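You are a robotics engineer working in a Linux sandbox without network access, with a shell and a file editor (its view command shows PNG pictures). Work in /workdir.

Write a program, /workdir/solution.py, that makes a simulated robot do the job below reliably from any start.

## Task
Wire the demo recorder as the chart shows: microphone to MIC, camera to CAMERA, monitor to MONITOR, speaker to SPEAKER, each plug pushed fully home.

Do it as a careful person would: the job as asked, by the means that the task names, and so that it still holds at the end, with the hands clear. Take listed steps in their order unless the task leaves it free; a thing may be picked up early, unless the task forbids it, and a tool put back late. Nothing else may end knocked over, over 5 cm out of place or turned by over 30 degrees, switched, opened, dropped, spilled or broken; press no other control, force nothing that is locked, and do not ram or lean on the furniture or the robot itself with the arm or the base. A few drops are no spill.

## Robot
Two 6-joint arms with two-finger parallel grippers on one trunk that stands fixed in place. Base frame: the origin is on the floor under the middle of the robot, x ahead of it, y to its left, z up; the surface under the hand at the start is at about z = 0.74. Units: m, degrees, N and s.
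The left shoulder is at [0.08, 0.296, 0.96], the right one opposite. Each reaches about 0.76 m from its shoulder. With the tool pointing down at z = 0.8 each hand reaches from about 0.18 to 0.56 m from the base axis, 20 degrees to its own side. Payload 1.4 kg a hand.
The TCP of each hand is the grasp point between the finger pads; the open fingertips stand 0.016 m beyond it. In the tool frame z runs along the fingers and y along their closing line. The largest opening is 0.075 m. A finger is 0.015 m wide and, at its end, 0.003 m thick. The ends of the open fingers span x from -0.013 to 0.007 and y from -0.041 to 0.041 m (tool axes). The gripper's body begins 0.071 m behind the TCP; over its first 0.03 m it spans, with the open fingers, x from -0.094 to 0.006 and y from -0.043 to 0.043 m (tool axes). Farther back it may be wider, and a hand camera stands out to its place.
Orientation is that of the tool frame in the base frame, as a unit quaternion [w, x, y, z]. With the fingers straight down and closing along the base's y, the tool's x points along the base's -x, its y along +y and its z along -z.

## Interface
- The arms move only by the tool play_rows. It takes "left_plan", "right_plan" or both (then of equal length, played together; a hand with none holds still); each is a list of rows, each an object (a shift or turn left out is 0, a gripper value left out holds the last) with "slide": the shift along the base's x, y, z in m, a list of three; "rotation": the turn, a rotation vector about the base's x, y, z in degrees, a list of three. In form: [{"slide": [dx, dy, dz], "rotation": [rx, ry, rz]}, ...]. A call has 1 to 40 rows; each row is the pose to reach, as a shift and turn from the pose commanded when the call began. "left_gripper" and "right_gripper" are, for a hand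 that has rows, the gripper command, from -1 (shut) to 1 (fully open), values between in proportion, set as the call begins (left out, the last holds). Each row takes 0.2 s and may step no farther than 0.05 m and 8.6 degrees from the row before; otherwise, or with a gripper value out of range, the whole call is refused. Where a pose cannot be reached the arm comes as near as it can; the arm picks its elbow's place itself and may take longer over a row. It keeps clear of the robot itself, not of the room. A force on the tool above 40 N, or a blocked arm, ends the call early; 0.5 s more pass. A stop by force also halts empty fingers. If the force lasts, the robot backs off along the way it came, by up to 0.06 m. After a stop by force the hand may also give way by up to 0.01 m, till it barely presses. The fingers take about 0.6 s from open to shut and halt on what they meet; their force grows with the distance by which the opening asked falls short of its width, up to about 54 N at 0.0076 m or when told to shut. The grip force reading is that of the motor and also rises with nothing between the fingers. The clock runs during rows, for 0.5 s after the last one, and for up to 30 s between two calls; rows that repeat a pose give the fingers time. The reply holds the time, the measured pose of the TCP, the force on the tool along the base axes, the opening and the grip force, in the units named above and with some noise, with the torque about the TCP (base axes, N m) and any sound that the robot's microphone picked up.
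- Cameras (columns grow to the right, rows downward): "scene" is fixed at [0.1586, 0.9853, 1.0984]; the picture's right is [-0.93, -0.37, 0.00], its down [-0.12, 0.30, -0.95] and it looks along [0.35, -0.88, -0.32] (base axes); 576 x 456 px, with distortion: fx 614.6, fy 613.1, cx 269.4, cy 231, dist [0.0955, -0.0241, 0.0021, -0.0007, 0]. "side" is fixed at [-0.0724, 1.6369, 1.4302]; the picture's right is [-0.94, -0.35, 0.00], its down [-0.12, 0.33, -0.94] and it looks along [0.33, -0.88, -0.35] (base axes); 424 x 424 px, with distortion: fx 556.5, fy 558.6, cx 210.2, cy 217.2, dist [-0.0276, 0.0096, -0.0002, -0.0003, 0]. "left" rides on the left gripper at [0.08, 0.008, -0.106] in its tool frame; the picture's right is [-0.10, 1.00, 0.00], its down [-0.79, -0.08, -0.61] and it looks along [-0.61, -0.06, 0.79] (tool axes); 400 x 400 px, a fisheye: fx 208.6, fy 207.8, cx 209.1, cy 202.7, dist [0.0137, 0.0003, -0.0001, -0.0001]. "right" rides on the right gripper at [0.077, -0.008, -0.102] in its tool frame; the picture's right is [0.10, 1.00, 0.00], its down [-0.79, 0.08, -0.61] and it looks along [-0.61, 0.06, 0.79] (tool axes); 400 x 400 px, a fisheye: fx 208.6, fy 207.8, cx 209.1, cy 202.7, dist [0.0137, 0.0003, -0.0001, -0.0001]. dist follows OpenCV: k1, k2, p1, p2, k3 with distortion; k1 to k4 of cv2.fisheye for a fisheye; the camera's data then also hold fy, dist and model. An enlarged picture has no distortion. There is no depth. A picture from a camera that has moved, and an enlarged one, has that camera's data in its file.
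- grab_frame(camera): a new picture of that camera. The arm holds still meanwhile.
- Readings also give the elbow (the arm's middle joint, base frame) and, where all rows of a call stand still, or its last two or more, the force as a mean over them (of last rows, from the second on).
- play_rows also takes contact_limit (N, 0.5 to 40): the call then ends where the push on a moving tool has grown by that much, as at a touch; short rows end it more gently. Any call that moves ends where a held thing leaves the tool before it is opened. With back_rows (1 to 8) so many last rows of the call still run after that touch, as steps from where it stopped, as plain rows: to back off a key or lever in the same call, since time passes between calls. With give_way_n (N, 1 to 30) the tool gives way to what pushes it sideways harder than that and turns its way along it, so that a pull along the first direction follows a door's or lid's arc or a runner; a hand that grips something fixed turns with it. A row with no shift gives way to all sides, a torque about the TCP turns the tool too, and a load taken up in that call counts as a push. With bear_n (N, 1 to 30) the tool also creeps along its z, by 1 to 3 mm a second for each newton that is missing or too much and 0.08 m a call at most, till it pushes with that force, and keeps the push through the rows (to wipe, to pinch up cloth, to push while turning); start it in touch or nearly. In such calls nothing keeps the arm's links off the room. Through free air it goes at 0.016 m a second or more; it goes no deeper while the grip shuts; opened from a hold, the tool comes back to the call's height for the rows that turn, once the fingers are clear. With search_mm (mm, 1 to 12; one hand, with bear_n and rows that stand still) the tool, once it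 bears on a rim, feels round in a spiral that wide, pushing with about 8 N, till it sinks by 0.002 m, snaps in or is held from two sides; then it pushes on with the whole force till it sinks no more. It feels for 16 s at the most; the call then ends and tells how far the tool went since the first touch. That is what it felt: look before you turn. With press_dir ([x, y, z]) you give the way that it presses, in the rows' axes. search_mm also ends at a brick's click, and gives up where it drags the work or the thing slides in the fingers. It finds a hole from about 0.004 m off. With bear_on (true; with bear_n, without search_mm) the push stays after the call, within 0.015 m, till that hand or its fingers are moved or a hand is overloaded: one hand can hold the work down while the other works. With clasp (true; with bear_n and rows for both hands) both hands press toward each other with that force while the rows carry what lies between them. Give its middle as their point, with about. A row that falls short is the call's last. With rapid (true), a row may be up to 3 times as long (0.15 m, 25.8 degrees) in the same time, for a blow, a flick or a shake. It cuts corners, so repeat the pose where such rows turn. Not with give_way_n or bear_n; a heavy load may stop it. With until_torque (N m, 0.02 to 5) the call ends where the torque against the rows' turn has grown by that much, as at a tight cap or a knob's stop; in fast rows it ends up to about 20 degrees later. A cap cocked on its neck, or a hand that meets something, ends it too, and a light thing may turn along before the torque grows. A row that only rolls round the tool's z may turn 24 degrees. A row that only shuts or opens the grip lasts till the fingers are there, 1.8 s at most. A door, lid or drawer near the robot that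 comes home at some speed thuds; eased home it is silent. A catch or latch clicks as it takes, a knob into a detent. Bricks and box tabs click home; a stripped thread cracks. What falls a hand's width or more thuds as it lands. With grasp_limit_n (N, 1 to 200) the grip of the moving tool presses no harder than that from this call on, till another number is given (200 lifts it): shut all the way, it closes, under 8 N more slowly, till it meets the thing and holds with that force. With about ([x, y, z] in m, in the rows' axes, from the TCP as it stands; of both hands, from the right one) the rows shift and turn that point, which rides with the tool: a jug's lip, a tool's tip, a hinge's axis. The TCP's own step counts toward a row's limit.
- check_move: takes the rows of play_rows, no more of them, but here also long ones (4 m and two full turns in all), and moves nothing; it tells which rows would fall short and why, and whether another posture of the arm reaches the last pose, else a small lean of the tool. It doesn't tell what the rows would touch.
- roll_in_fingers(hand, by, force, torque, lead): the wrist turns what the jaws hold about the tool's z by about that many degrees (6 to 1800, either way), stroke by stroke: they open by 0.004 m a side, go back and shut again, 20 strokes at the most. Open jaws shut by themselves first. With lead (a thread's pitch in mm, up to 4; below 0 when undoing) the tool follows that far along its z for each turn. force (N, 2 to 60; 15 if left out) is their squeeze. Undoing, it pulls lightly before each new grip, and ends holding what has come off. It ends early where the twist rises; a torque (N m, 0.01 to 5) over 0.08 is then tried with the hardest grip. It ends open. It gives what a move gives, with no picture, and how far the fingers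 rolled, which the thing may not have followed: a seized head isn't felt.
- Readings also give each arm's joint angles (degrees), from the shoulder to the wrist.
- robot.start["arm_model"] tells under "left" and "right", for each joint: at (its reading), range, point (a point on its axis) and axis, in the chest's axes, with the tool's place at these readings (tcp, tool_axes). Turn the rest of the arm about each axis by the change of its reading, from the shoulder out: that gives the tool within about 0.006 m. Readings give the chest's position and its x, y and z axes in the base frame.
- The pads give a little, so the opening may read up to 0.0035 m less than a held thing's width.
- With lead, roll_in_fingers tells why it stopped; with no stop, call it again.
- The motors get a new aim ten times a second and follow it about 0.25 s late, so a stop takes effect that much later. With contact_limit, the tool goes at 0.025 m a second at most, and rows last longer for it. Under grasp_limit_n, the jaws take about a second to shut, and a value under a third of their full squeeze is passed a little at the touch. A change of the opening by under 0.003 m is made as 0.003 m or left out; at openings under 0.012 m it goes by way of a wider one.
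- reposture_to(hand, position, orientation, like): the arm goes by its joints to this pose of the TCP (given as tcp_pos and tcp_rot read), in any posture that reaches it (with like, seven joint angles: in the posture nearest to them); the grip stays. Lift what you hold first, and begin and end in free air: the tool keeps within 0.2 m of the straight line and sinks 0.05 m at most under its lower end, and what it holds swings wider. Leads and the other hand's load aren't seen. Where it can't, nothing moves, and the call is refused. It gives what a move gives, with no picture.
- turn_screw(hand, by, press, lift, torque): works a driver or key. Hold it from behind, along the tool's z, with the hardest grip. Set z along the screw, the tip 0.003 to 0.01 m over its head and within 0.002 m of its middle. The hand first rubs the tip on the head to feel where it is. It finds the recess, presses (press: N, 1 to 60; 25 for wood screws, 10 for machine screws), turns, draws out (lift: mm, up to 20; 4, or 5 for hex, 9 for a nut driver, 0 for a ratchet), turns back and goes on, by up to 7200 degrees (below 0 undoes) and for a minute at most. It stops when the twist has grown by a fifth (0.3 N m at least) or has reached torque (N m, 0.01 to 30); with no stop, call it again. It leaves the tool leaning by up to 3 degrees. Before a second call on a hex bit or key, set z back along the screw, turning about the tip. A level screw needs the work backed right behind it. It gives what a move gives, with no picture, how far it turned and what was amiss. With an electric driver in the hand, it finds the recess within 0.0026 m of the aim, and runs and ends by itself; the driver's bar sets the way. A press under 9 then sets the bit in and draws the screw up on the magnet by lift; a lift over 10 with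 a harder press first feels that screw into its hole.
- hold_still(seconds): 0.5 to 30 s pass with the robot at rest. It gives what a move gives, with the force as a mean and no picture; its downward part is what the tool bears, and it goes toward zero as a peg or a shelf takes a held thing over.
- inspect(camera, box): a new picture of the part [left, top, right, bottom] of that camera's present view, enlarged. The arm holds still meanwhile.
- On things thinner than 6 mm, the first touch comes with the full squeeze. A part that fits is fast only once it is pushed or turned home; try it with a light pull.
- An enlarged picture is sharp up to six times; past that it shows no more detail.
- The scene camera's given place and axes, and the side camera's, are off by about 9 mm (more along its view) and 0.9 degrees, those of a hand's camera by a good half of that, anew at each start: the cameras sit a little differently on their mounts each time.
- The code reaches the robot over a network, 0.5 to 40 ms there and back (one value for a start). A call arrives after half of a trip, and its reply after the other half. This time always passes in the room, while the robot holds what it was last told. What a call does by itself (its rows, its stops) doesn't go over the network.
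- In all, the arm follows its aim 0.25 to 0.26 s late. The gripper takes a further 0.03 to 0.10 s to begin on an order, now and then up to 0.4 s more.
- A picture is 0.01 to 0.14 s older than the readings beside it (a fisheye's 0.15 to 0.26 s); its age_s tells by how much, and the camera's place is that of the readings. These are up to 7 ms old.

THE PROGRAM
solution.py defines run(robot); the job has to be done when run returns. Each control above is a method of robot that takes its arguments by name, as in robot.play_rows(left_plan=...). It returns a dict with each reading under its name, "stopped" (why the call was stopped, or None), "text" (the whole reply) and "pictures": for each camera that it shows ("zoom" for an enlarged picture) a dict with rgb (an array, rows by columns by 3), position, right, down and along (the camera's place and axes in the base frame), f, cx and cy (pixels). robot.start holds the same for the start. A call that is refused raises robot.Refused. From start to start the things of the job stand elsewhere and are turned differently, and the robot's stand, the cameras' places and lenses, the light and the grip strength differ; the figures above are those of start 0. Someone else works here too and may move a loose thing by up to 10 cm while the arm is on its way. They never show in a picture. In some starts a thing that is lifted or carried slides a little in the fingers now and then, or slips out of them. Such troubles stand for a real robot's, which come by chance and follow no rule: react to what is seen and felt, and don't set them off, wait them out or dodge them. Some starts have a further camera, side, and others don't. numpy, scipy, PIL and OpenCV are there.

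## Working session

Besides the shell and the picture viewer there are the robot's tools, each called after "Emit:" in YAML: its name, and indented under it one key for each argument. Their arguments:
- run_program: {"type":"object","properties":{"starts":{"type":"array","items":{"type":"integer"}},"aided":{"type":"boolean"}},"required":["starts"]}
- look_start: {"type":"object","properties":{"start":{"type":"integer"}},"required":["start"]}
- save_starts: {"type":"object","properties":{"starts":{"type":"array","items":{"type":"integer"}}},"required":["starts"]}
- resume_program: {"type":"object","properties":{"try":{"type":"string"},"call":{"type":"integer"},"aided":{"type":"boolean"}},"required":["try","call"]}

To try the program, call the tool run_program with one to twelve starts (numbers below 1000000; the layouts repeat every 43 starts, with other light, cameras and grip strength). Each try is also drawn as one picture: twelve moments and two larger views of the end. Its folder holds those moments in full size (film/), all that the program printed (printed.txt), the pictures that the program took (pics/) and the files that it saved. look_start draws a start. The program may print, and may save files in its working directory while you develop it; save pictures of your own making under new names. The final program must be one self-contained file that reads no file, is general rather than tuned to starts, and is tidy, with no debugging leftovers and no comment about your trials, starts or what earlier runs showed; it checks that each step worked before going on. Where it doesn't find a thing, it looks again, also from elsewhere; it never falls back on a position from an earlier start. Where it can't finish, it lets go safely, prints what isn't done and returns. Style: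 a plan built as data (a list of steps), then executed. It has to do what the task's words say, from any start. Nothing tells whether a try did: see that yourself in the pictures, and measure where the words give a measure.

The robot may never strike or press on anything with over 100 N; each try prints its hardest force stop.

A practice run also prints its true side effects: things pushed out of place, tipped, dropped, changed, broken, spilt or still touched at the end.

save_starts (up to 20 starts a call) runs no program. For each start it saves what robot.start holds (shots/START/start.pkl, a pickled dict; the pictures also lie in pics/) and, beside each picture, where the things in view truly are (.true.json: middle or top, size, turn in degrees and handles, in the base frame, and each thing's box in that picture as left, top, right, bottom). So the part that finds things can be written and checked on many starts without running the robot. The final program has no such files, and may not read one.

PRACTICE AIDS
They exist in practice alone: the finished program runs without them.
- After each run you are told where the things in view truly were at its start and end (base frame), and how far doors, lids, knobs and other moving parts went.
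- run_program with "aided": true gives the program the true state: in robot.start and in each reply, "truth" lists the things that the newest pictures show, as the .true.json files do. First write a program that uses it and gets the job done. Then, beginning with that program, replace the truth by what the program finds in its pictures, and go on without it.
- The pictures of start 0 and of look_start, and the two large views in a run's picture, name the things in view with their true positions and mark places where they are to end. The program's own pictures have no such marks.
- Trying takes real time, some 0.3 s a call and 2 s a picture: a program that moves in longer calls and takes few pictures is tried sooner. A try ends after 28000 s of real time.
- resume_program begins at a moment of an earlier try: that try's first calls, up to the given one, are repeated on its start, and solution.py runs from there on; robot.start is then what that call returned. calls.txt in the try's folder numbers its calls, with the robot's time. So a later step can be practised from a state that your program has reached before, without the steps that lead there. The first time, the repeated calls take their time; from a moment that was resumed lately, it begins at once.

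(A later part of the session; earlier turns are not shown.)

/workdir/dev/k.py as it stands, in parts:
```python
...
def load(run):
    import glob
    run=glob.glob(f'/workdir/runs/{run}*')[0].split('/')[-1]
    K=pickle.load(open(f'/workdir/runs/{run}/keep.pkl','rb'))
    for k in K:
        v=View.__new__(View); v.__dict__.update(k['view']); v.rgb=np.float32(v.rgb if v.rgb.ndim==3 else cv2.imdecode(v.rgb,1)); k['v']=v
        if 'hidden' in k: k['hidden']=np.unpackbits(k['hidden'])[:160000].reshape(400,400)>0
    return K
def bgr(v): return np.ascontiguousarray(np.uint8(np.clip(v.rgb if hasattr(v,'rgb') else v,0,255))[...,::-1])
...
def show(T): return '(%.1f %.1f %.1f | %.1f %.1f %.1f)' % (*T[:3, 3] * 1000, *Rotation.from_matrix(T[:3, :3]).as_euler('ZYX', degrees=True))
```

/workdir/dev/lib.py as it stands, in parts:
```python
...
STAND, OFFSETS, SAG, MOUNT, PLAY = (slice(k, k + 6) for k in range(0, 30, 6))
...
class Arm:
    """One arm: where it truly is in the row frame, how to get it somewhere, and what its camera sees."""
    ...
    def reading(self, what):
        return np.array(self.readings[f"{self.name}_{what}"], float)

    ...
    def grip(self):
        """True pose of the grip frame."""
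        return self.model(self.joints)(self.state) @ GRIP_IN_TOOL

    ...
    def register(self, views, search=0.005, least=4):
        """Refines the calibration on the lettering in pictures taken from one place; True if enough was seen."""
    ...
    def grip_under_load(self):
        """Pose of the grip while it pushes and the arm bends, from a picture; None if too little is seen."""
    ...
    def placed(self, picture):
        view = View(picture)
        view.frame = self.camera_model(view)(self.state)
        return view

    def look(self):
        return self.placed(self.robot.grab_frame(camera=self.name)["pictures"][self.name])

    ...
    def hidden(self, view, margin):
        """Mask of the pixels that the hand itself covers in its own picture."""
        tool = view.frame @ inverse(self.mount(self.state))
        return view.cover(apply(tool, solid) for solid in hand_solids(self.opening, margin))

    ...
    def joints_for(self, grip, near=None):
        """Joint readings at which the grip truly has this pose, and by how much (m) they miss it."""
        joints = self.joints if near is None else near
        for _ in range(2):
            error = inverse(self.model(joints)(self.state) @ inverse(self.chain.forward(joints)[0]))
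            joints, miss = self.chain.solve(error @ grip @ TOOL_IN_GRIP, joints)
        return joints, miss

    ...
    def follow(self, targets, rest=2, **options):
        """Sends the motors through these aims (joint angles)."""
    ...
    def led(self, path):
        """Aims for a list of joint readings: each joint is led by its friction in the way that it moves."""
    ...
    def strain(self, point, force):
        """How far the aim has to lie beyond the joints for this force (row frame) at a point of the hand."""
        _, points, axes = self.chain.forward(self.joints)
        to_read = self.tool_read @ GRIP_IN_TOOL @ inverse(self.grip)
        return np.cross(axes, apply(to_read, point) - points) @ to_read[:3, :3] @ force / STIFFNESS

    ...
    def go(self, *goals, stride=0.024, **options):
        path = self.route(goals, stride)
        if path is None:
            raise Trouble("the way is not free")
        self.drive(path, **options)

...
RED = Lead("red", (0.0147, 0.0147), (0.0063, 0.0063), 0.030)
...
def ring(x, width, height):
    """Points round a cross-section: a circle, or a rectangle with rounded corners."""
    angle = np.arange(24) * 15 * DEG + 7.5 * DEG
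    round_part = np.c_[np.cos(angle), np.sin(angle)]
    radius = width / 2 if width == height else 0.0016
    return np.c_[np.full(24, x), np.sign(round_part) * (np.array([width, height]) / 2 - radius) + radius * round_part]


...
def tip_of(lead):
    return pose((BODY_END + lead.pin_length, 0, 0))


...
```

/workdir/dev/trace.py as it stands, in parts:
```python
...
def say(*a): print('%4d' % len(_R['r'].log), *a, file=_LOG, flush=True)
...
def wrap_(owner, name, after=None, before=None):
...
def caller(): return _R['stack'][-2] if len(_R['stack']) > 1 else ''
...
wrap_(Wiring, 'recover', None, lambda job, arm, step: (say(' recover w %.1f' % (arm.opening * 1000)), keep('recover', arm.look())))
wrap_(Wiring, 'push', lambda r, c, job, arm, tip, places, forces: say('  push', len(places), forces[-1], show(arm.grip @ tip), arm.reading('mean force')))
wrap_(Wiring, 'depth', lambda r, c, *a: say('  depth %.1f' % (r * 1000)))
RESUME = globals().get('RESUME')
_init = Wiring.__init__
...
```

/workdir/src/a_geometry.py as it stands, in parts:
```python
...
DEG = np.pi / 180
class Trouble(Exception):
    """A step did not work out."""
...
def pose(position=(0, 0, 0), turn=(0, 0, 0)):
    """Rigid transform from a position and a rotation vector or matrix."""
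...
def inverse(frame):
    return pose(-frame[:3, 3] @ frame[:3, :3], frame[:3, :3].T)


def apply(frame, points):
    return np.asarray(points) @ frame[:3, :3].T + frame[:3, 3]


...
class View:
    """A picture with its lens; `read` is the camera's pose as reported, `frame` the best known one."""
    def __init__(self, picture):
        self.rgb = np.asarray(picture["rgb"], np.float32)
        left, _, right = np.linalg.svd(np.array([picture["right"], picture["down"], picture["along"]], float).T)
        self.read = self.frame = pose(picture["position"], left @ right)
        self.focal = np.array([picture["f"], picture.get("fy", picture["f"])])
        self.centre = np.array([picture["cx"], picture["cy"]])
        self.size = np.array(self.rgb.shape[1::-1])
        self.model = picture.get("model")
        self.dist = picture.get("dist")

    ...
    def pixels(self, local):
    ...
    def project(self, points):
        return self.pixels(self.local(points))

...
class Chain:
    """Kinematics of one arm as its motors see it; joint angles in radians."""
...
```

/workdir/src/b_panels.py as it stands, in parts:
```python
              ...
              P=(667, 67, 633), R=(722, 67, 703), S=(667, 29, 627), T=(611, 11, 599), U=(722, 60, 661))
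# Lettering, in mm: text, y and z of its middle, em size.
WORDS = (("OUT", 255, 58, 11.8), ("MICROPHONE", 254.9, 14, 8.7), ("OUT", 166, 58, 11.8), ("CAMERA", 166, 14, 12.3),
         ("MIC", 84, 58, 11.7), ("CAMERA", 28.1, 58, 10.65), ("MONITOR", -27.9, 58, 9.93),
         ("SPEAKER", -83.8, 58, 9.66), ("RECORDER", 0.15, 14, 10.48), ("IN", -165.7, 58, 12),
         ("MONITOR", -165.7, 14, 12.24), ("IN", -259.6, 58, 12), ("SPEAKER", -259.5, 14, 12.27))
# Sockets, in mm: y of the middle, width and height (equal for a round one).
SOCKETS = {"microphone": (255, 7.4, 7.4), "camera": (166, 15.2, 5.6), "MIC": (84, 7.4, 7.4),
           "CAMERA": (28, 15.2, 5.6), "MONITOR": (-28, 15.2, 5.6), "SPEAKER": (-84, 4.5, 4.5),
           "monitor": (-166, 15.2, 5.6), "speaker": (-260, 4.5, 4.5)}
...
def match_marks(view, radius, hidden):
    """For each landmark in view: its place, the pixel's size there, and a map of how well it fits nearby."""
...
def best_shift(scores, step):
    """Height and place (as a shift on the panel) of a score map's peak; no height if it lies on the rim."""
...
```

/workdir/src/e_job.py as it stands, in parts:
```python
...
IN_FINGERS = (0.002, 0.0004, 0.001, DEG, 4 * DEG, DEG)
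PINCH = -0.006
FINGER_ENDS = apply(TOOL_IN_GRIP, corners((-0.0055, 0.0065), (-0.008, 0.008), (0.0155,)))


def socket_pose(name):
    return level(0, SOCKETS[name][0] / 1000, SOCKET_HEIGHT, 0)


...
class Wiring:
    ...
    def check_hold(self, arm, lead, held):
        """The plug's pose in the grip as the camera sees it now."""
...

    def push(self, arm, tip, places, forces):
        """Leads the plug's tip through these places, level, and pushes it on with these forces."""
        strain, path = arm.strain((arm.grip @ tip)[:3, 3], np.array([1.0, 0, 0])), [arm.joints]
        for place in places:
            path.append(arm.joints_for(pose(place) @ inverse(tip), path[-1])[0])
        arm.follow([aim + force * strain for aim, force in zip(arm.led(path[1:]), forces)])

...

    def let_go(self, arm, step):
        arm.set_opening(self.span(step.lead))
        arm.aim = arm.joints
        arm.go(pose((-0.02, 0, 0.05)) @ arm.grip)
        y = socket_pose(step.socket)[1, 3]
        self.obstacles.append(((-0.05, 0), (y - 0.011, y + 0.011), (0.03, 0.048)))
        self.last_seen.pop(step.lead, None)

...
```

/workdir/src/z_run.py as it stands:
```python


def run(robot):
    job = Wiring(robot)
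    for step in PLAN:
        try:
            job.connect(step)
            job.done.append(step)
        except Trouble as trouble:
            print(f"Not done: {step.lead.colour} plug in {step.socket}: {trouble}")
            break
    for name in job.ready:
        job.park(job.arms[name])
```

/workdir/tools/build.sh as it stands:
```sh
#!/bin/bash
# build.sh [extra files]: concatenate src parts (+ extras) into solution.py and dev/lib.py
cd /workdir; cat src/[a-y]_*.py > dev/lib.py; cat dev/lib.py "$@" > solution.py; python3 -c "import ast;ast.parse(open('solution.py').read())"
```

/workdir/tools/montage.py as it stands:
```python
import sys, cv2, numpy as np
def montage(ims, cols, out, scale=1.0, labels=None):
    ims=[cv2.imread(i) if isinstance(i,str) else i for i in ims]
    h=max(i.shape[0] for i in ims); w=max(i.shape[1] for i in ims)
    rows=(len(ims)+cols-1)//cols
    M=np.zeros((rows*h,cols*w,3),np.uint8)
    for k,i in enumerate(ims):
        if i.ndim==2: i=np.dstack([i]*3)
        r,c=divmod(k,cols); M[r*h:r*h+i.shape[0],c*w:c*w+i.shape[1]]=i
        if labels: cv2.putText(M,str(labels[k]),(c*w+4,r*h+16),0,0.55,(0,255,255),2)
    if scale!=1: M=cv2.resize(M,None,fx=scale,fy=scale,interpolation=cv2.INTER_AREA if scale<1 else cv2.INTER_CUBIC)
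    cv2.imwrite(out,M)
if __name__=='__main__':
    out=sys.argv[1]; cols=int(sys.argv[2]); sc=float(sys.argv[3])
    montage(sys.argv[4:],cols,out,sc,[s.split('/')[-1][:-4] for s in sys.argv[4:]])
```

View /workdir/out/m1.png

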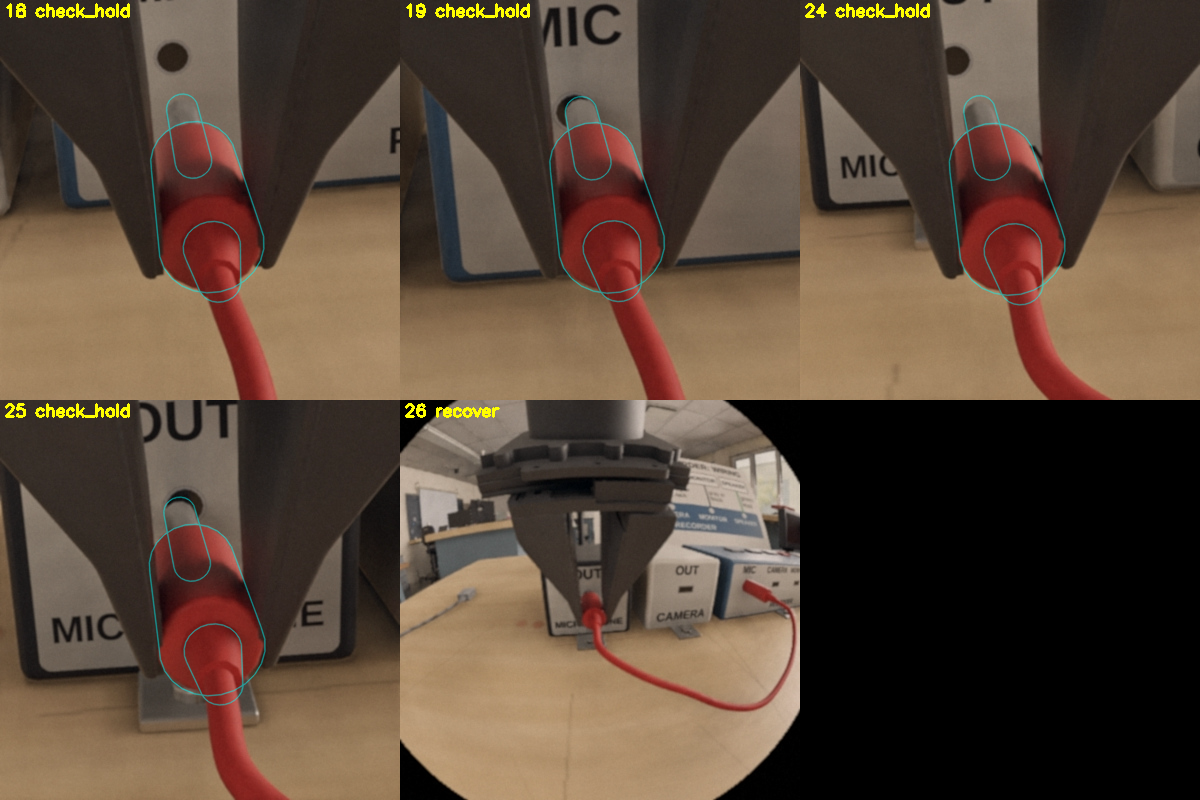

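View /workdir/runs/019_start0/film.png

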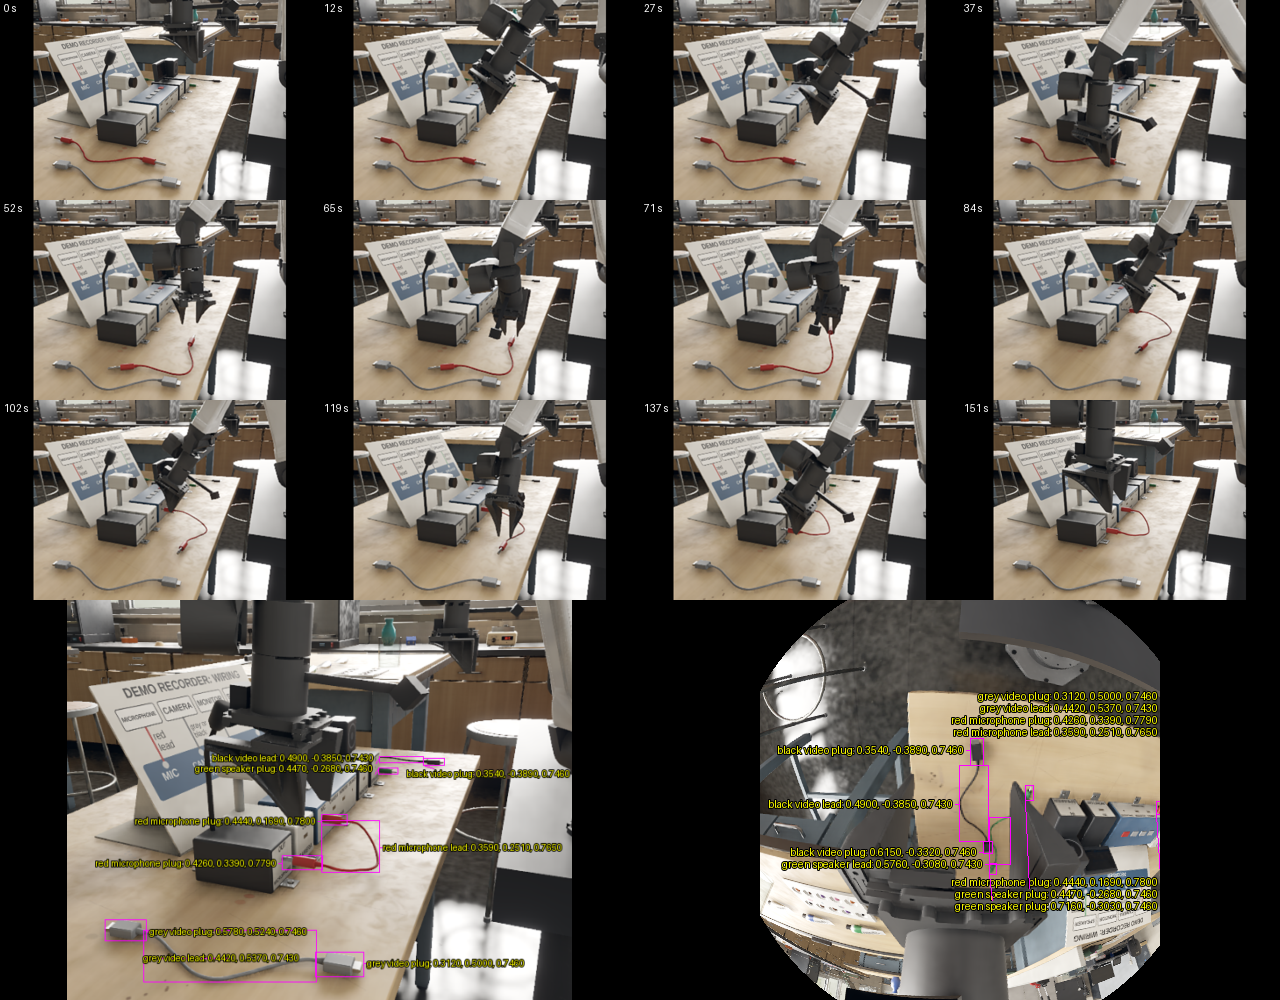

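```bash
cd /workdir/dev; cat > replay.py <<'EOF'
# offline: rebuild an Arm from a snapshot and the pictures of a run
from k import *
import glob, json
from PIL import Image
def rundir(run): return glob.glob(f'/workdir/runs/{run}*')[0]
def picture(path):
    d=json.load(open(path[:-4]+'.json')); d=d.get('camera',d) if isinstance(d.get('camera'),dict) else d
    d=dict(d); d['rgb']=np.array(Image.open(path).convert('RGB')); return d
def arm_from(run,snap,name):
    d=pickle.load(open(rundir(run)+f'/snap_{snap}.pkl','rb')); v=d['arms'][name]
    c=Chain.__new__(Chain); c.__dict__.update(v['chain']); v['chain']=c
    a=Arm.__new__(Arm); a.__dict__.update(v); return a
def shots(run):
    log=pickle.load(open(rundir(run)+'/log.pkl','rb'))
    calls=[i for i,l in enumerate(log) if l and l[0] in('grab_frame','inspect')]
    pics=[p for p in sorted(glob.glob(rundir(run)+'/pics/*.png')) if not p.split('/')[-1].startswith('000')]
    return log,dict(zip(calls,pics[-len(calls):]))
EOF
cat > t_load.py <<'EOF'
from replay import *
log,P=shots('019'); print(len(P))
for snap,rng in (('microphone',range(46,66)),('microphone',range(78,97))):
    arm=arm_from('019',snap,'left')
    for i in rng:
        if i in P and log[i][0]=='grab_frame':
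            arm.readings.update(log[i][2]); arm.look=lambda: arm.placed(picture(P[i]))
            tip=pose((0.0057,0,0.0008))@tip_of(RED)
            g=arm.grip_under_load()
            print(i+1,'read',show(arm.grip@tip),'true',show(g@tip),'grip',show(g), arm.reading('force'), arm.reading('moment'))
EOF
python3 t_load.py; cat ../runs/019_start0/pics/115_left.json | head -c 900
```

```text
41
48 read (14.8 90.6 93.0 | 0.7 -1.5 -0.7) true (15.1 89.8 93.2 | 0.6 -1.4 -0.6) grip (-36.5 89.3 91.1 | 0.6 -1.4 -0.6) [ 1.3  1.7 -3. ] [-0.05 -0.05 -0.03]
51 read (14.8 90.6 93.0 | 0.7 -1.5 -0.7) true (13.7 88.6 92.4 | 0.5 -1.2 -0.8) grip (-38.0 88.2 90.6 | 0.5 -1.2 -0.8) [ 1.3  1.7 -3. ] [-0.05 -0.05 -0.03]
{"position": [0.2806, 0.3498, 0.8423], "right": [0.1139, 0.99, 0.0832], "down": [0.3291, -0.1166, 0.9371], "along": [0.9374, -0.0794, -0.3392], "f": 208.6, "cx": 209.1, "cy": 202.7, "fy": 207.8, "dist": [0.0137, 0.0003, -0.0001, -0.0001], "model": "fisheye", "age_s": 0.239}Traceback (most recent call last):
  File "/workdir/dev/t_load.py", line 10, in <module>
    print(i+1,'read',show(arm.grip@tip),'true',show(g@tip),'grip',show(g), arm.reading('force'), arm.reading('moment'))
                                                    ~^~~~
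ValueError: matmul: Input operand 0 does not have enough dimensions (has 0, gufunc core with signature (n?,k),(k,m?)->(n?,m?) requires 1)
```

```bash
cd /workdir/dev; cat > t_load.py <<'EOF'
from replay import *
log,P=shots('019'); print(len(P), log[50][2].keys())
for snap,rng in (('microphone',range(46,66)),('microphone',range(78,97))):
    arm=arm_from('019',snap,'left')
    for i in rng:
        if log[i][0]=='play_rows': arm.readings.update(log[i][2])
        if i in P and log[i][0]=='grab_frame':
            arm.look=lambda: arm.placed(picture(P[i]))
            tip=pose((0.0057,0,0.0008))@tip_of(RED)
            g=arm.grip_under_load()
            if g is not None: print(i+1,'read',show(arm.grip@tip),'true',show(g@tip),'grip',show(g), arm.reading('force'), arm.reading('moment'))
EOF
python3 t_load.py
```

```text
41 dict_keys(['stopped', 'text', 'taken'])
48 read (-4.7 84.3 41.1 | 0.2 0.4 -0.5) true (-4.4 83.6 41.2 | 0.1 0.5 -0.5) grip (-56.1 83.5 40.9 | 0.1 0.5 -0.5) [-3.2  0.7  1. ] [ 0.   -0.06  0.01]
51 read (-0.1 86.1 39.6 | 0.2 0.3 -0.3) true (-1.3 84.1 39.0 | -0.1 0.7 -0.4) grip (-53.0 84.2 38.8 | -0.1 0.7 -0.4) [-9.3  1.9  4. ] [-0.03 -0.13  0.03]
54 read (11.2 87.0 46.1 | 0.6 -1.7 -0.7) true (-0.7 84.0 39.2 | -0.4 0.7 -0.5) grip (-52.4 84.4 39.1 | -0.4 0.7 -0.5) [-10.8   1.3  -2.1] [0.05 0.16 0.04]
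59 read (16.8 87.2 44.1 | 0.1 -0.2 -0.5) true (13.9 84.2 42.0 | -0.3 0.6 -0.7) grip (-37.9 84.5 41.8 | -0.3 0.6 -0.7) [-13.7   1.1  -1.2] [-0.01  0.1   0.03]
64 read (27.9 85.4 42.0 | 0.0 -0.2 -1.2) true (27.6 84.2 41.3 | -0.2 0.1 -1.3) grip (-24.1 84.4 40.6 | -0.2 0.1 -1.3) [-1.7 -0.8  1.6] [-0.01 -0.12  0.01]
80 read (-13.2 256.3 41.1 | 0.7 -0.6 -0.7) true (-14.2 258.7 41.4 | 0.9 -0.5 -0.7) grip (-65.9 257.8 40.2 | 0.9 -0.5 -0.7) [-3.5  0.3  1.5] [-0.01 -0.08 -0.05]
82 read (-4.6 254.2 39.7 | 0.1 -0.3 -0.8) true (-3.6 255.6 39.8 | 0.1 -0.1 -0.8) grip (-55.3 255.5 38.9 | 0.1 -0.1 -0.8) [-3.9 -0.2  0.6] [-0.01 -0.06 -0.06]
85 read (2.0 252.7 41.8 | -0.2 -0.8 -0.8) true (0.9 255.0 41.3 | 0.1 -0.6 -0.7) grip (-50.8 254.9 40.0 | 0.1 -0.6 -0.7) [-7.2 -0.2 -0.5] [-0.01  0.03  0.02]
88 read (13.2 252.7 45.3 | -0.3 -1.7 -0.7) true (9.6 255.3 43.4 | 0.2 -1.0 -0.6) grip (-42.1 255.1 41.7 | 0.2 -1.0 -0.6) [-14.1   0.5  -0.8] [-0.01 -0.03 -0.04]
94 read (14.6 252.5 43.7 | -0.1 -0.1 -0.8) true (12.1 255.2 42.0 | 0.3 0.4 -0.8) grip (-39.6 255.0 41.6 | 0.3 0.4 -0.8) [-0.2  0.  -2.7] [-0.01 -0.04 -0.04]
95 read (14.6 252.5 43.7 | -0.1 -0.1 -0.8) true (13.0 255.2 42.8 | 0.2 0.5 -0.7) grip (-38.7 254.9 42.4 | 0.2 0.5 -0.7) [-0.2  0.  -2.7] [-0.01 -0.04 -0.04]
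```

```bash
cd /workdir/dev; cat > t_pin.py <<'EOF'
from k import *
K=load('019'); ims=[]
for i in (18,19,24,25):
    k=K[i]; v=k['v']; im=bgr(v); y=0.084 if i<20 else 0.255
    c=v.project(apply(k['guess'],(0.04,0,0))); 
    M=np.float32([[4,0,300-4*c[0]],[0,4,300-4*c[1]]]); big=cv2.warpAffine(im,M,(600,600),flags=cv2.INTER_CUBIC); big=np.uint8(np.clip(big*1.5,0,255))
    def d(pts,col):
        for p in v.project(pts): cv2.circle(big,tuple(np.int32(M@np.r_[p,1])),1,col,-1)
    d(apply(k['guess'],ring(0.046,0.0063,0.0063)),(255,255,0)); d(apply(k['guess'],ring(0.016,0.0147,0.0147)),(255,255,0)); d(ring(0,0.0074,0.0074)+(0,y,0.04),(0,255,0))
    ims.append(big[::-1,::-1])
montage(ims,2,'/workdir/out/m1.png',0.9,['18','19','24','25'])
EOF
python3 t_pin.py; python3 - <<'EOF'
import pickle
L=pickle.load(open('/workdir/runs/019_start0/log.pkl','rb'))
for i in list(range(49,64))+list(range(83,94)):
    if L[i][0]=='play_rows': r=L[i][2]; print(i+1,r.get('left_mean force'),r['left_force'],r['left_moment'],r['left_joint angles'],r['left_width'])
EOF
```

```text
50 [-8.98, 1.41, 2.72] [-9.3, 1.9, 4.0] [-0.03, -0.13, 0.03] [25.7, 18.7, 0.0, 133.6, -2.6, 103.3, 20.1] 0.0133
52 [-11.95, 1.9, 3.39] [-12.1, 2.3, 3.4] [0.0, -0.1, 0.1] [25.5, 18.6, 0.0, 133.5, -2.7, 103.3, 19.9] 0.0132
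53 [-14.74, 1.66, 1.87] [-10.8, 1.3, -2.1] [0.05, 0.16, 0.04] [25.0, 18.8, 0.0, 133.0, -4.1, 103.6, 19.7] 0.0134
55 None [-0.4, -3.7, 1.9] [0.0, -0.14, 0.07] [25.4, 19.0, 0.0, 133.9, -5.7, 103.9, 19.8] 0.0133
56 [-0.47, -2.63, 1.64] [0.8, -2.4, 0.1] [0.0, -0.06, 0.04] [25.4, 19.0, 0.0, 134.0, -5.8, 103.9, 19.7] 0.0133
57 [-11.37, 1.4, 0.18] [-11.7, 1.0, 0.5] [-0.03, -0.14, 0.03] [24.9, 19.6, 0.0, 131.3, -1.8, 103.3, 19.3] 0.0133
58 [-13.08, 1.15, -0.64] [-13.7, 1.1, -1.2] [-0.01, 0.1, 0.03] [24.2, 20.2, 0.0, 130.4, -1.8, 102.8, 18.8] 0.0133
60 [-18.91, 1.54, 0.7] [-19.0, 1.7, -0.5] [0.0, -0.2, 0.12] [24.0, 20.4, 0.0, 130.1, -1.9, 102.7, 18.6] 0.0133
61 [-21.31, 1.97, -0.11] [-21.4, 1.2, 0.0] [-0.05, -0.07, 0.04] [23.7, 20.9, 0.0, 129.5, -2.0, 102.4, 18.4] 0.0133
62 [-19.48, 1.7, -2.64] [-18.5, 1.7, -3.3] [0.0, 0.52, 0.0] [22.9, 22.1, 0.0, 127.9, -2.5, 102.2, 17.9] 0.0133
63 [-2.06, -1.02, 2.45] [-1.7, -0.8, 1.6] [-0.01, -0.12, 0.01] [23.3, 22.2, 0.0, 128.1, -1.8, 101.6, 18.2] 0.0133
84 [-5.92, -0.01, -0.28] [-7.2, -0.2, -0.5] [-0.01, 0.03, 0.02] [-7.6, 13.6, 0.0, 141.8, -9.0, 86.2, -9.0] 0.0133
86 [-6.45, -0.12, -2.63] [-6.9, -0.3, -3.1] [0.02, 0.23, -0.03] [-7.5, 14.3, 0.0, 140.8, -9.0, 86.3, -9.0] 0.0133
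87 [-14.04, 0.34, -0.73] [-14.1, 0.5, -0.8] [-0.01, -0.03, -0.04] [-7.3, 14.8, 0.0, 139.9, -9.0, 86.3, -8.9] 0.0133
89 [-19.38, 1.23, -0.52] [-19.0, 0.6, -0.8] [-0.1, -0.2, -0.11] [-7.2, 15.2, 0.0, 138.8, -8.0, 86.4, -8.8] 0.0139
90 [-23.86, 0.41, 0.87] [-24.1, 0.9, 0.6] [-0.06, -0.34, -0.07] [-7.2, 15.4, 0.0, 138.3, -7.4, 86.4, -8.8] 0.0139
91 [-26.25, 0.58, 0.51] [-25.5, 1.0, 0.2] [0.0, -0.07, -0.04] [-7.2, 15.4, 0.0, 138.1, -7.2, 86.4, -8.9] 0.0139
92 [-30.22, 0.57, 0.45] [-30.2, 0.9, 0.8] [-0.02, -0.16, -0.06] [-7.2, 15.5, 0.0, 137.8, -7.1, 86.4, -8.8] 0.0139
93 [-31.17, 0.31, 1.51] [-0.2, 0.0, -2.7] [-0.01, -0.04, -0.04] [-7.2, 15.5, 0.0, 137.8, -6.2, 86.6, -8.6] 0.0139
```

View /workdir/out/m1.png

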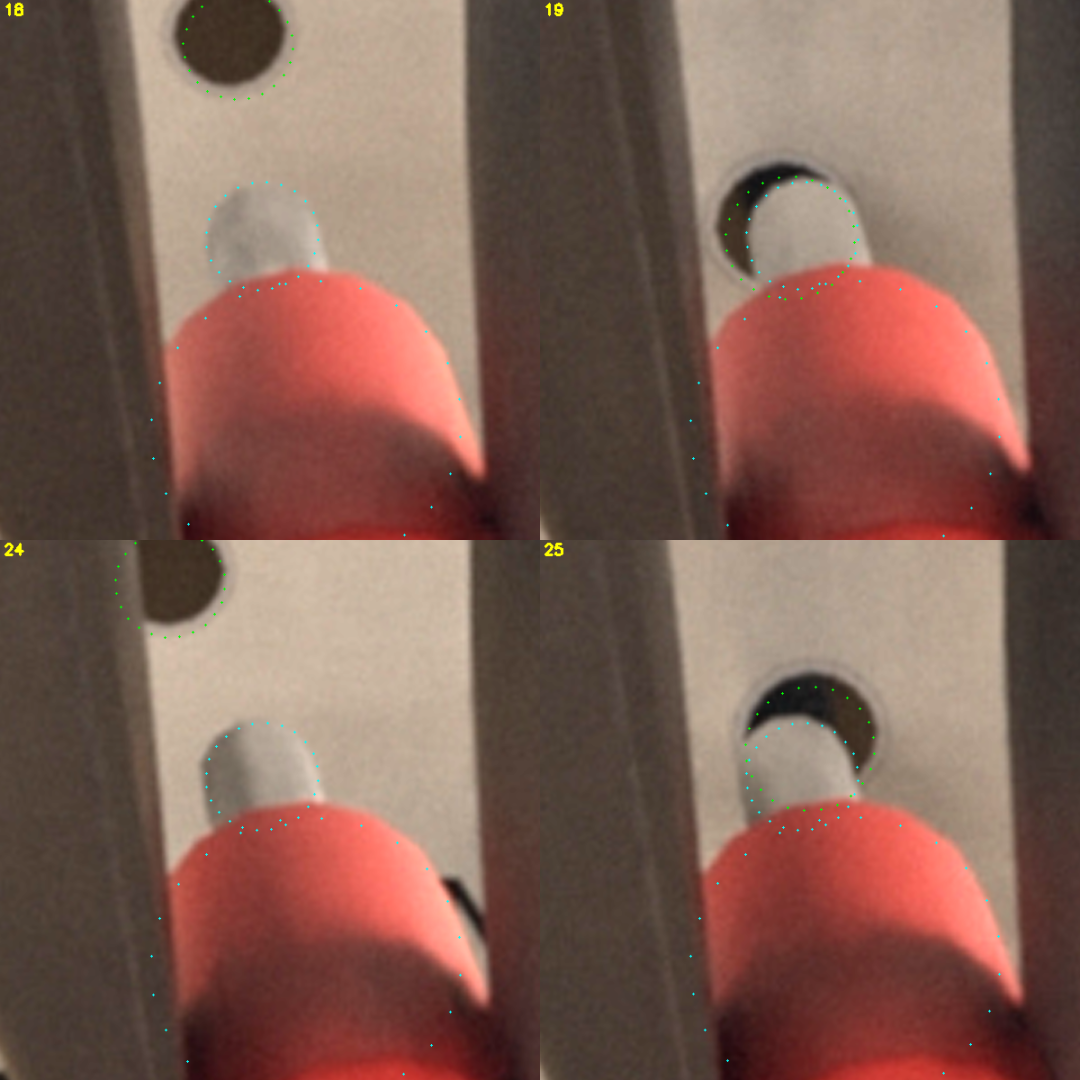

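```bash
cd /workdir/dev; cat > t_res.py <<'EOF'
from replay import *
log,P=shots('019'); R={}
arm=arm_from('019','microphone','left')
for i in range(1,96):
    if log[i][0]=='play_rows': arm.readings.update(log[i][2])
    if i in P and log[i][0]=='grab_frame':
        v=arm.placed(picture(P[i])); saved=arm.state,arm.covariance.copy()
        arm.covariance[PLAY, PLAY] += np.diag(np.r_[np.full(3, 0.005), np.full(3, 1.5 * DEG)] ** 2)
        ok=arm.register([v],0.015); h=arm.hidden(v,0); arm.state,arm.covariance=saved
        if not ok: continue
        for point,grain,step,scores in match_marks(v,0.004,h):
            s,sh=best_shift(scores,step)
            d=point-v.frame[:3,3]
            if s>0.74 and grain<0.0013: R.setdefault((round(point[1]*1000),round(point[2]*1000)),[]).append((sh[1]*1000,sh[2]*1000,-d[2]/d[0],d[1]/d[0]))
for k in sorted(R,reverse=True):
    a=np.array(R[k]); print(k,len(a),a[:,:2].mean(0),a[:,:2].std(0), 'tan el',a[:,2].mean().round(2), end='')
    print('  ', np.round(a[np.argsort(a[:,2])][::max(1,len(a)//5),1:3],2).tolist() if k[1]==40 else '')
EOF
python3 t_res.py
```

```text
(276, 14) 12 [-0.53 -0.01] [0.38 0.09] tan el 0.51   
(255, 58) 12 [ 0.18 -0.07] [0.14 0.08] tan el 0.41   
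(255, 40) 12 [0.01 0.16] [0.22 0.21] tan el 0.46   [[0.24, 0.26], [0.13, 0.3], [0.21, 0.33], [0.22, 0.37], [-0.13, 0.39], [-0.13, 0.9]]
(255, 14) 12 [ 0.23 -0.11] [0.83 0.11] tan el 0.54   
(234, 14) 11 [ 0.04 -0.03] [0.18 0.07] tan el 0.57   
(180, 14) 17 [ 0.01 -0.17] [0.13 0.12] tan el 0.51   
(166, 58) 18 [0.09 0.05] [0.08 0.09] tan el 0.3   
(166, 40) 18 [-0.18  0.18] [0.17 0.08] tan el 0.37   [[0.28, 0.26], [0.28, 0.3], [0.25, 0.32], [0.25, 0.33], [0.2, 0.37], [0.18, 0.39]]
(152, 14) 16 [ 0.09 -0.26] [0.19 0.14] tan el 0.48   
(84, 58) 9 [0.14 0.05] [0.09 0.14] tan el 0.31   
(84, 40) 4 [-0.19  0.14] [0.22 0.08] tan el 0.54   [[0.27, 0.26], [0.16, 0.44], [0.06, 0.6], [0.09, 0.85]]
(40, 58) 8 [0.01 0.1 ] [0.07 0.07] tan el 0.28   
(28, 40) 12 [-0.19  0.18] [0.1  0.05] tan el 0.37   [[0.11, 0.32], [0.19, 0.32], [0.2, 0.33], [0.17, 0.36], [0.17, 0.37], [0.16, 0.44]]
(21, 14) 8 [ 0.07 -0.17] [0.1  0.08] tan el 0.49   
(16, 58) 12 [0.09 0.07] [0.15 0.07] tan el 0.27   
(0, 14) 8 [-0.04 -0.21] [0.06 0.06] tan el 0.49   
(-16, 58) 8 [-0.06  0.13] [0.07 0.05] tan el 0.24   
(-21, 14) 8 [ 0.36 -0.25] [0.08 0.03] tan el 0.49   
(-28, 40) 8 [-0.25  0.25] [0.05 0.07] tan el 0.34   [[0.37, 0.26], [0.3, 0.3], [0.28, 0.32], [0.26, 0.33], [0.29, 0.33], [0.23, 0.37], [0.17, 0.39], [0.13, 0.44]]
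(-40, 58) 8 [0.25 0.03] [0.12 0.07] tan el 0.24   
(-72, 58) 7 [0.01 0.12] [0.06 0.04] tan el 0.22   
(-84, 40) 7 [-0.34  0.17] [0.09 0.06] tan el 0.33   [[0.23, 0.26], [0.26, 0.3], [0.1, 0.32], [0.16, 0.33], [0.13, 0.33], [0.24, 0.37], [0.11, 0.39]]
(-96, 58) 7 [0.14 0.19] [0.06 0.06] tan el 0.22   
(-146, 14) 1 [-0.03 -0.37] [0. 0.] tan el 0.57   
(-166, 58) 1 [ 0.32 -0.06] [0. 0.] tan el 0.26   
(-166, 40) 1 [-0.33  0.14] [0. 0.] tan el 0.39   [[0.14, 0.39]]
```

```bash
cd /workdir/dev; cat > t_half.py <<'EOF'
from replay import *
log,P=shots('019')
for i in range(1,96):
    if i in P and log[i][0]=='inspect' and log[i-1][0]=='grab_frame':
        f,z=View(picture(P[i-1])),View(picture(P[i]))
        v,u=np.mgrid[:400,:400]; rays=np.dstack([(u-z.centre[0])/z.focal[0],(v-z.centre[1])/z.focal[1],np.ones((400,400))])
        pix=np.float32(f.pixels(rays)); sc=400/np.ptp(pix[200,:,0])
        zb=cv2.GaussianBlur(z.rgb.mean(2),(0,0),0.7*sc)[30:-30,30:-30]
        from scipy.optimize import minimize
        def cost(d):
            from scipy.ndimage import map_coordinates
            w=map_coordinates(f.rgb.mean(2),[pix[30:-30:2,30:-30:2,1]+d[1],pix[30:-30:2,30:-30:2,0]+d[0]],order=3)
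            return -np.corrcoef(w.ravel(),zb[::2,::2].ravel())[0,1]
        r=minimize(cost,[0.1,0.1],method='Nelder-Mead',options=dict(xatol=0.01,initial_simplex=[[0,0],[.5,0],[0,.5]]))
        print(i,log[i][1]['box'],'scale %.1f'%sc,r.x,round(r.fun,4), z.centre, z.focal, pix[0,0],pix[-1,-1])
EOF
python3 t_half.py
```

```text
6 [234, 137, 307, 210] scale 5.3 [-0.44 -0.15] -0.9955 [-119.3  356.1] [991. 991.] [233.15 131.2 ] [309.89 211.01]
20 [120, 51, 217, 147] scale 3.3 [-0.44 -0.48] -0.9775 [350.2 560.5] [584.8 584.8] [114.62  52.06] [226.07 146.77]
23 [152, 107, 261, 216] scale 3.5 [-0.43 -0.14] -0.9818 [209.8 353.5] [695.7 695.7] [152.06 106.96] [264.47 215.97]
33 [155, 67, 253, 165] scale 3.5 [-0.46 -0.08] -0.9747 [220.1 523.1] [671.3 671.3] [151.94  67.36] [262.93 165.5 ]
37 [154, 99, 264, 208] scale 3.4 [-0.45 -0.2 ] -0.9891 [200.  380.3] [679.7 679.7] [154.12  98.56] [268.57 208.27]
43 [164, 148, 253, 236] scale 4.4 [-0.63 -0.15] -0.9905 [202.5 249.2] [901.6 901.6] [164.02 147.43] [253.52 236.43]
48 [164, 148, 253, 236] scale 4.4 [-0.56 -0.04] -0.9782 [202.5 249.2] [901.6 901.6] [164.02 147.43] [253.52 236.43]
68 [100, 74, 192, 166] scale 3.8 [ 0.27 -0.3 ] -0.9755 [445.  516.3] [651.7 651.7] [98.09 74.4 ] [194.55 165.74]
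71 [147, 98, 258, 208] scale 3.4 [-0.6  -0.36] -0.9833 [224.8 381.2] [671.3 671.3] [147.05  97.89] [262.1  208.09]
77 [164, 148, 253, 236] scale 4.4 [-0.56 -0.32] -0.9869 [202.5 249.2] [901.6 901.6] [164.02 147.43] [253.52 236.43]
82 [164, 148, 253, 236] scale 4.4 [-0.63 -0.38] -0.9756 [202.5 249.2] [901.6 901.6] [164.02 147.43] [253.52 236.43]
```

```bash
cd /workdir; python3 - <<'EOF'
import re
def sub(path,a,b):
    s=open(path).read(); assert s.count(a)==1,(path,a,s.count(a)); open(path,'w').write(s.replace(a,b))
sub('src/a_geometry.py','np.array([picture["cx"], picture["cy"]])','np.array([picture["cx"], picture["cy"]]) - 0.5')
s=open('src/b_panels.py').read()
a=s.index('# Lettering, in mm'); b=s.index('# Sockets, in mm')
s=s[:a]+'''# Lettering, in mm: text, y and z of its middle, em size.
UPPER, LOWER = 57.85, 13.65
WORDS = (("OUT", 255.3, UPPER, 11.8), ("MICROPHONE", 255.1, LOWER, 8.7), ("OUT", 166.3, UPPER, 11.8),
         ("CAMERA", 166.3, LOWER, 12.3), ("MIC", 84.3, UPPER, 11.7), ("CAMERA", 28.4, UPPER, 10.65),
         ("MONITOR", -27.6, UPPER, 9.93), ("SPEAKER", -83.5, UPPER, 9.66), ("RECORDER", 0.45, LOWER, 10.48),
         ("IN", -165.4, UPPER, 12), ("MONITOR", -165.5, LOWER, 12.24), ("IN", -259.4, UPPER, 12),
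         ("SPEAKER", -259.3, LOWER, 12.27))
'''+s[b:]
open('src/b_panels.py','w').write(s)

s=open('src/e_job.py').read()
a=s.index('    def push(self'); b=s.index('    def let_go')
s=s[:a]+'''    def feel(self, arm, tip):
        """The true pose of the plug's tip while the arm bends under its push."""
        grip = arm.grip_under_load()
        if grip is None:
            raise Trouble("the panel is out of sight")
        return grip @ tip

    def push(self, arm, tip, seen, places, forces):
        """Leads the plug's tip, level, from where it was seen through these places, pushing with these forces."""
        bend, path = arm.grip @ tip @ inverse(seen), [arm.joints]
        strains = [arm.strain((arm.grip @ tip)[:3, 3], force) for force in forces]
        for place in places:
            path.append(arm.joints_for(bend @ pose(place) @ inverse(tip), path[-1])[0])
        arm.follow(np.add(arm.led(path[1:]), strains))

    def relax(self, arm):
        arm.follow(np.linspace(arm.aim, arm.joints, 5)[1:])
        arm.lead = np.zeros(6)

    def enter(self, arm, tip, centre):
        """Feels for the socket with the plug's tip until that sinks in; its pose then."""
        seen, ahead = arm.grip @ tip, np.array([1.0, 0, 0])
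        for radius in (0, 0, 0.003, 0, 0.006, 0, 0.009):
            touch = max(seen[0, 3], -0.001)
            if radius:
                share = np.linspace(0, 1, 36)
                turns = np.c_[0 * share, np.cos(24 * share), np.sin(24 * share)]
                places = centre + touch * ahead + radius * np.sin(np.pi * share)[:, None] * turns
                forces = [2.5] * 35 + [4]
            else:
                places = centre + np.outer(touch + np.array([-0.003, -0.002, -0.001, 0, 0.001, 0.002, 0.003]), ahead)
                forces = [0, 0, 0, 0, 1, 2.5, 4]
            self.push(arm, tip, seen, places, np.outer(forces, ahead))
            seen = self.feel(arm, tip)
            if arm.heard_snap or seen[0, 3] > 0.0015:
                return seen
        raise Trouble("the plug did not find the socket")

    def feed(self, arm, tip, centre, seen, way, finished):
        """Slides the plug in (way 1) or out (-1), with no more force than it takes, and rocks it where it sticks."""
        force, stalls, ahead = 4, 0, np.array([way, 0, 0])
        while not finished(seen) and stalls < 14:
            before = seen[0, 3]
            sway = ROCKING if stalls % 3 == 2 else np.zeros((2, 3))
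            places = [centre + (before + 0.0025 * way, 0, 0)] * len(sway)
            self.push(arm, tip, seen, places, force * ahead + sway)
            seen = self.feel(arm, tip)
            if way * (seen[0, 3] - before) < 0.0012:
                force, stalls = min(force + 3, HARDEST_PUSH), stalls + 1
        return finished(seen)

    def insert(self, arm, step, held):
        """Finds the socket with the plug's tip and pushes the plug home."""
        socket, lead = socket_pose(step.socket), step.lead
        arm.register([arm.look()], 0.007)
        held = self.check_hold(arm, lead, held)
        tip, centre = held @ tip_of(lead), socket[:3, 3]
        for distance in (0.014, 0.005):
            arm.go(socket @ pose((-distance, 0, 0)) @ inverse(tip), stride=0.008)
            arm.register([arm.look()])
        self.check_hold(arm, lead, held)
        arm.heard_snap = False
        try:
            self.feed(arm, tip, centre, self.enter(arm, tip, centre), 1, lambda seen: arm.heard_snap)
        except Trouble:
            pass
        self.relax(arm)
        seen = self.feel(arm, tip)
        if not arm.heard_snap:
            self.feed(arm, tip, centre, seen, -1, lambda seen: seen[0, 3] < -0.003)
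            self.relax(arm)
            raise Trouble("the plug did not snap home")

'''+s[b:]
s=s.replace('PINCH = -0.006\n','''PINCH = -0.006
HARDEST_PUSH = 25
ROCKING = np.array([(0, 0, 0), (0, 0, -3), (0, 0, -4), (0, 0, 0), (0, 0, 3), (0, 0, 0), (0, 2, -1), (0, 2.5, 0),
                    (0, 0, 0), (0, -2, -1), (0, -2.5, 0), (0, 0, 0)])
''')
open('src/e_job.py','w').write(s)
s=open('dev/trace.py').read()
a=s.index("wrap_(Wiring, 'push'"); b=s.index("RESUME = ")
s=s[:a]+'''wrap_(Wiring, 'push', lambda r, c, job, arm, tip, seen, places, forces: _R.update(push='%d rows F %.0f read %s f %s w %.1f' % (len(places), forces[-1][0], (arm.grip @ tip)[:3, 3] * 1000, arm.reading('force'), arm.opening * 1000)))
wrap_(Wiring, 'feel', lambda r, c, *a: say('  ' + caller(), show(r), _R.pop('push', '')))
for n in ('enter', 'feed'): wrap_(Wiring, n)
'''+s[b:]
open('dev/trace.py','w').write(s)
EOF
cat > tools/resume.sh <<'EOF'
#!/bin/bash
# resume.sh RUN SNAP : build a dev solution that resumes from that snapshot; prints the call number
cd /workdir; d=$(ls -d runs/$1* | head -1); echo "RESUME='/workdir/$d/snap_$2.pkl'" > dev/_resume.py
tools/build.sh src/z_run.py dev/_resume.py dev/trace.py
python3 -c "import pickle,sys;sys.path.insert(0,'dev');print('$d',pickle.load(open('$d/snap_$2.pkl','rb'))['calls'])"
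EOF
chmod +x tools/resume.sh; tools/build.sh src/z_run.py dev/trace.py
```

```text
(no output)
```

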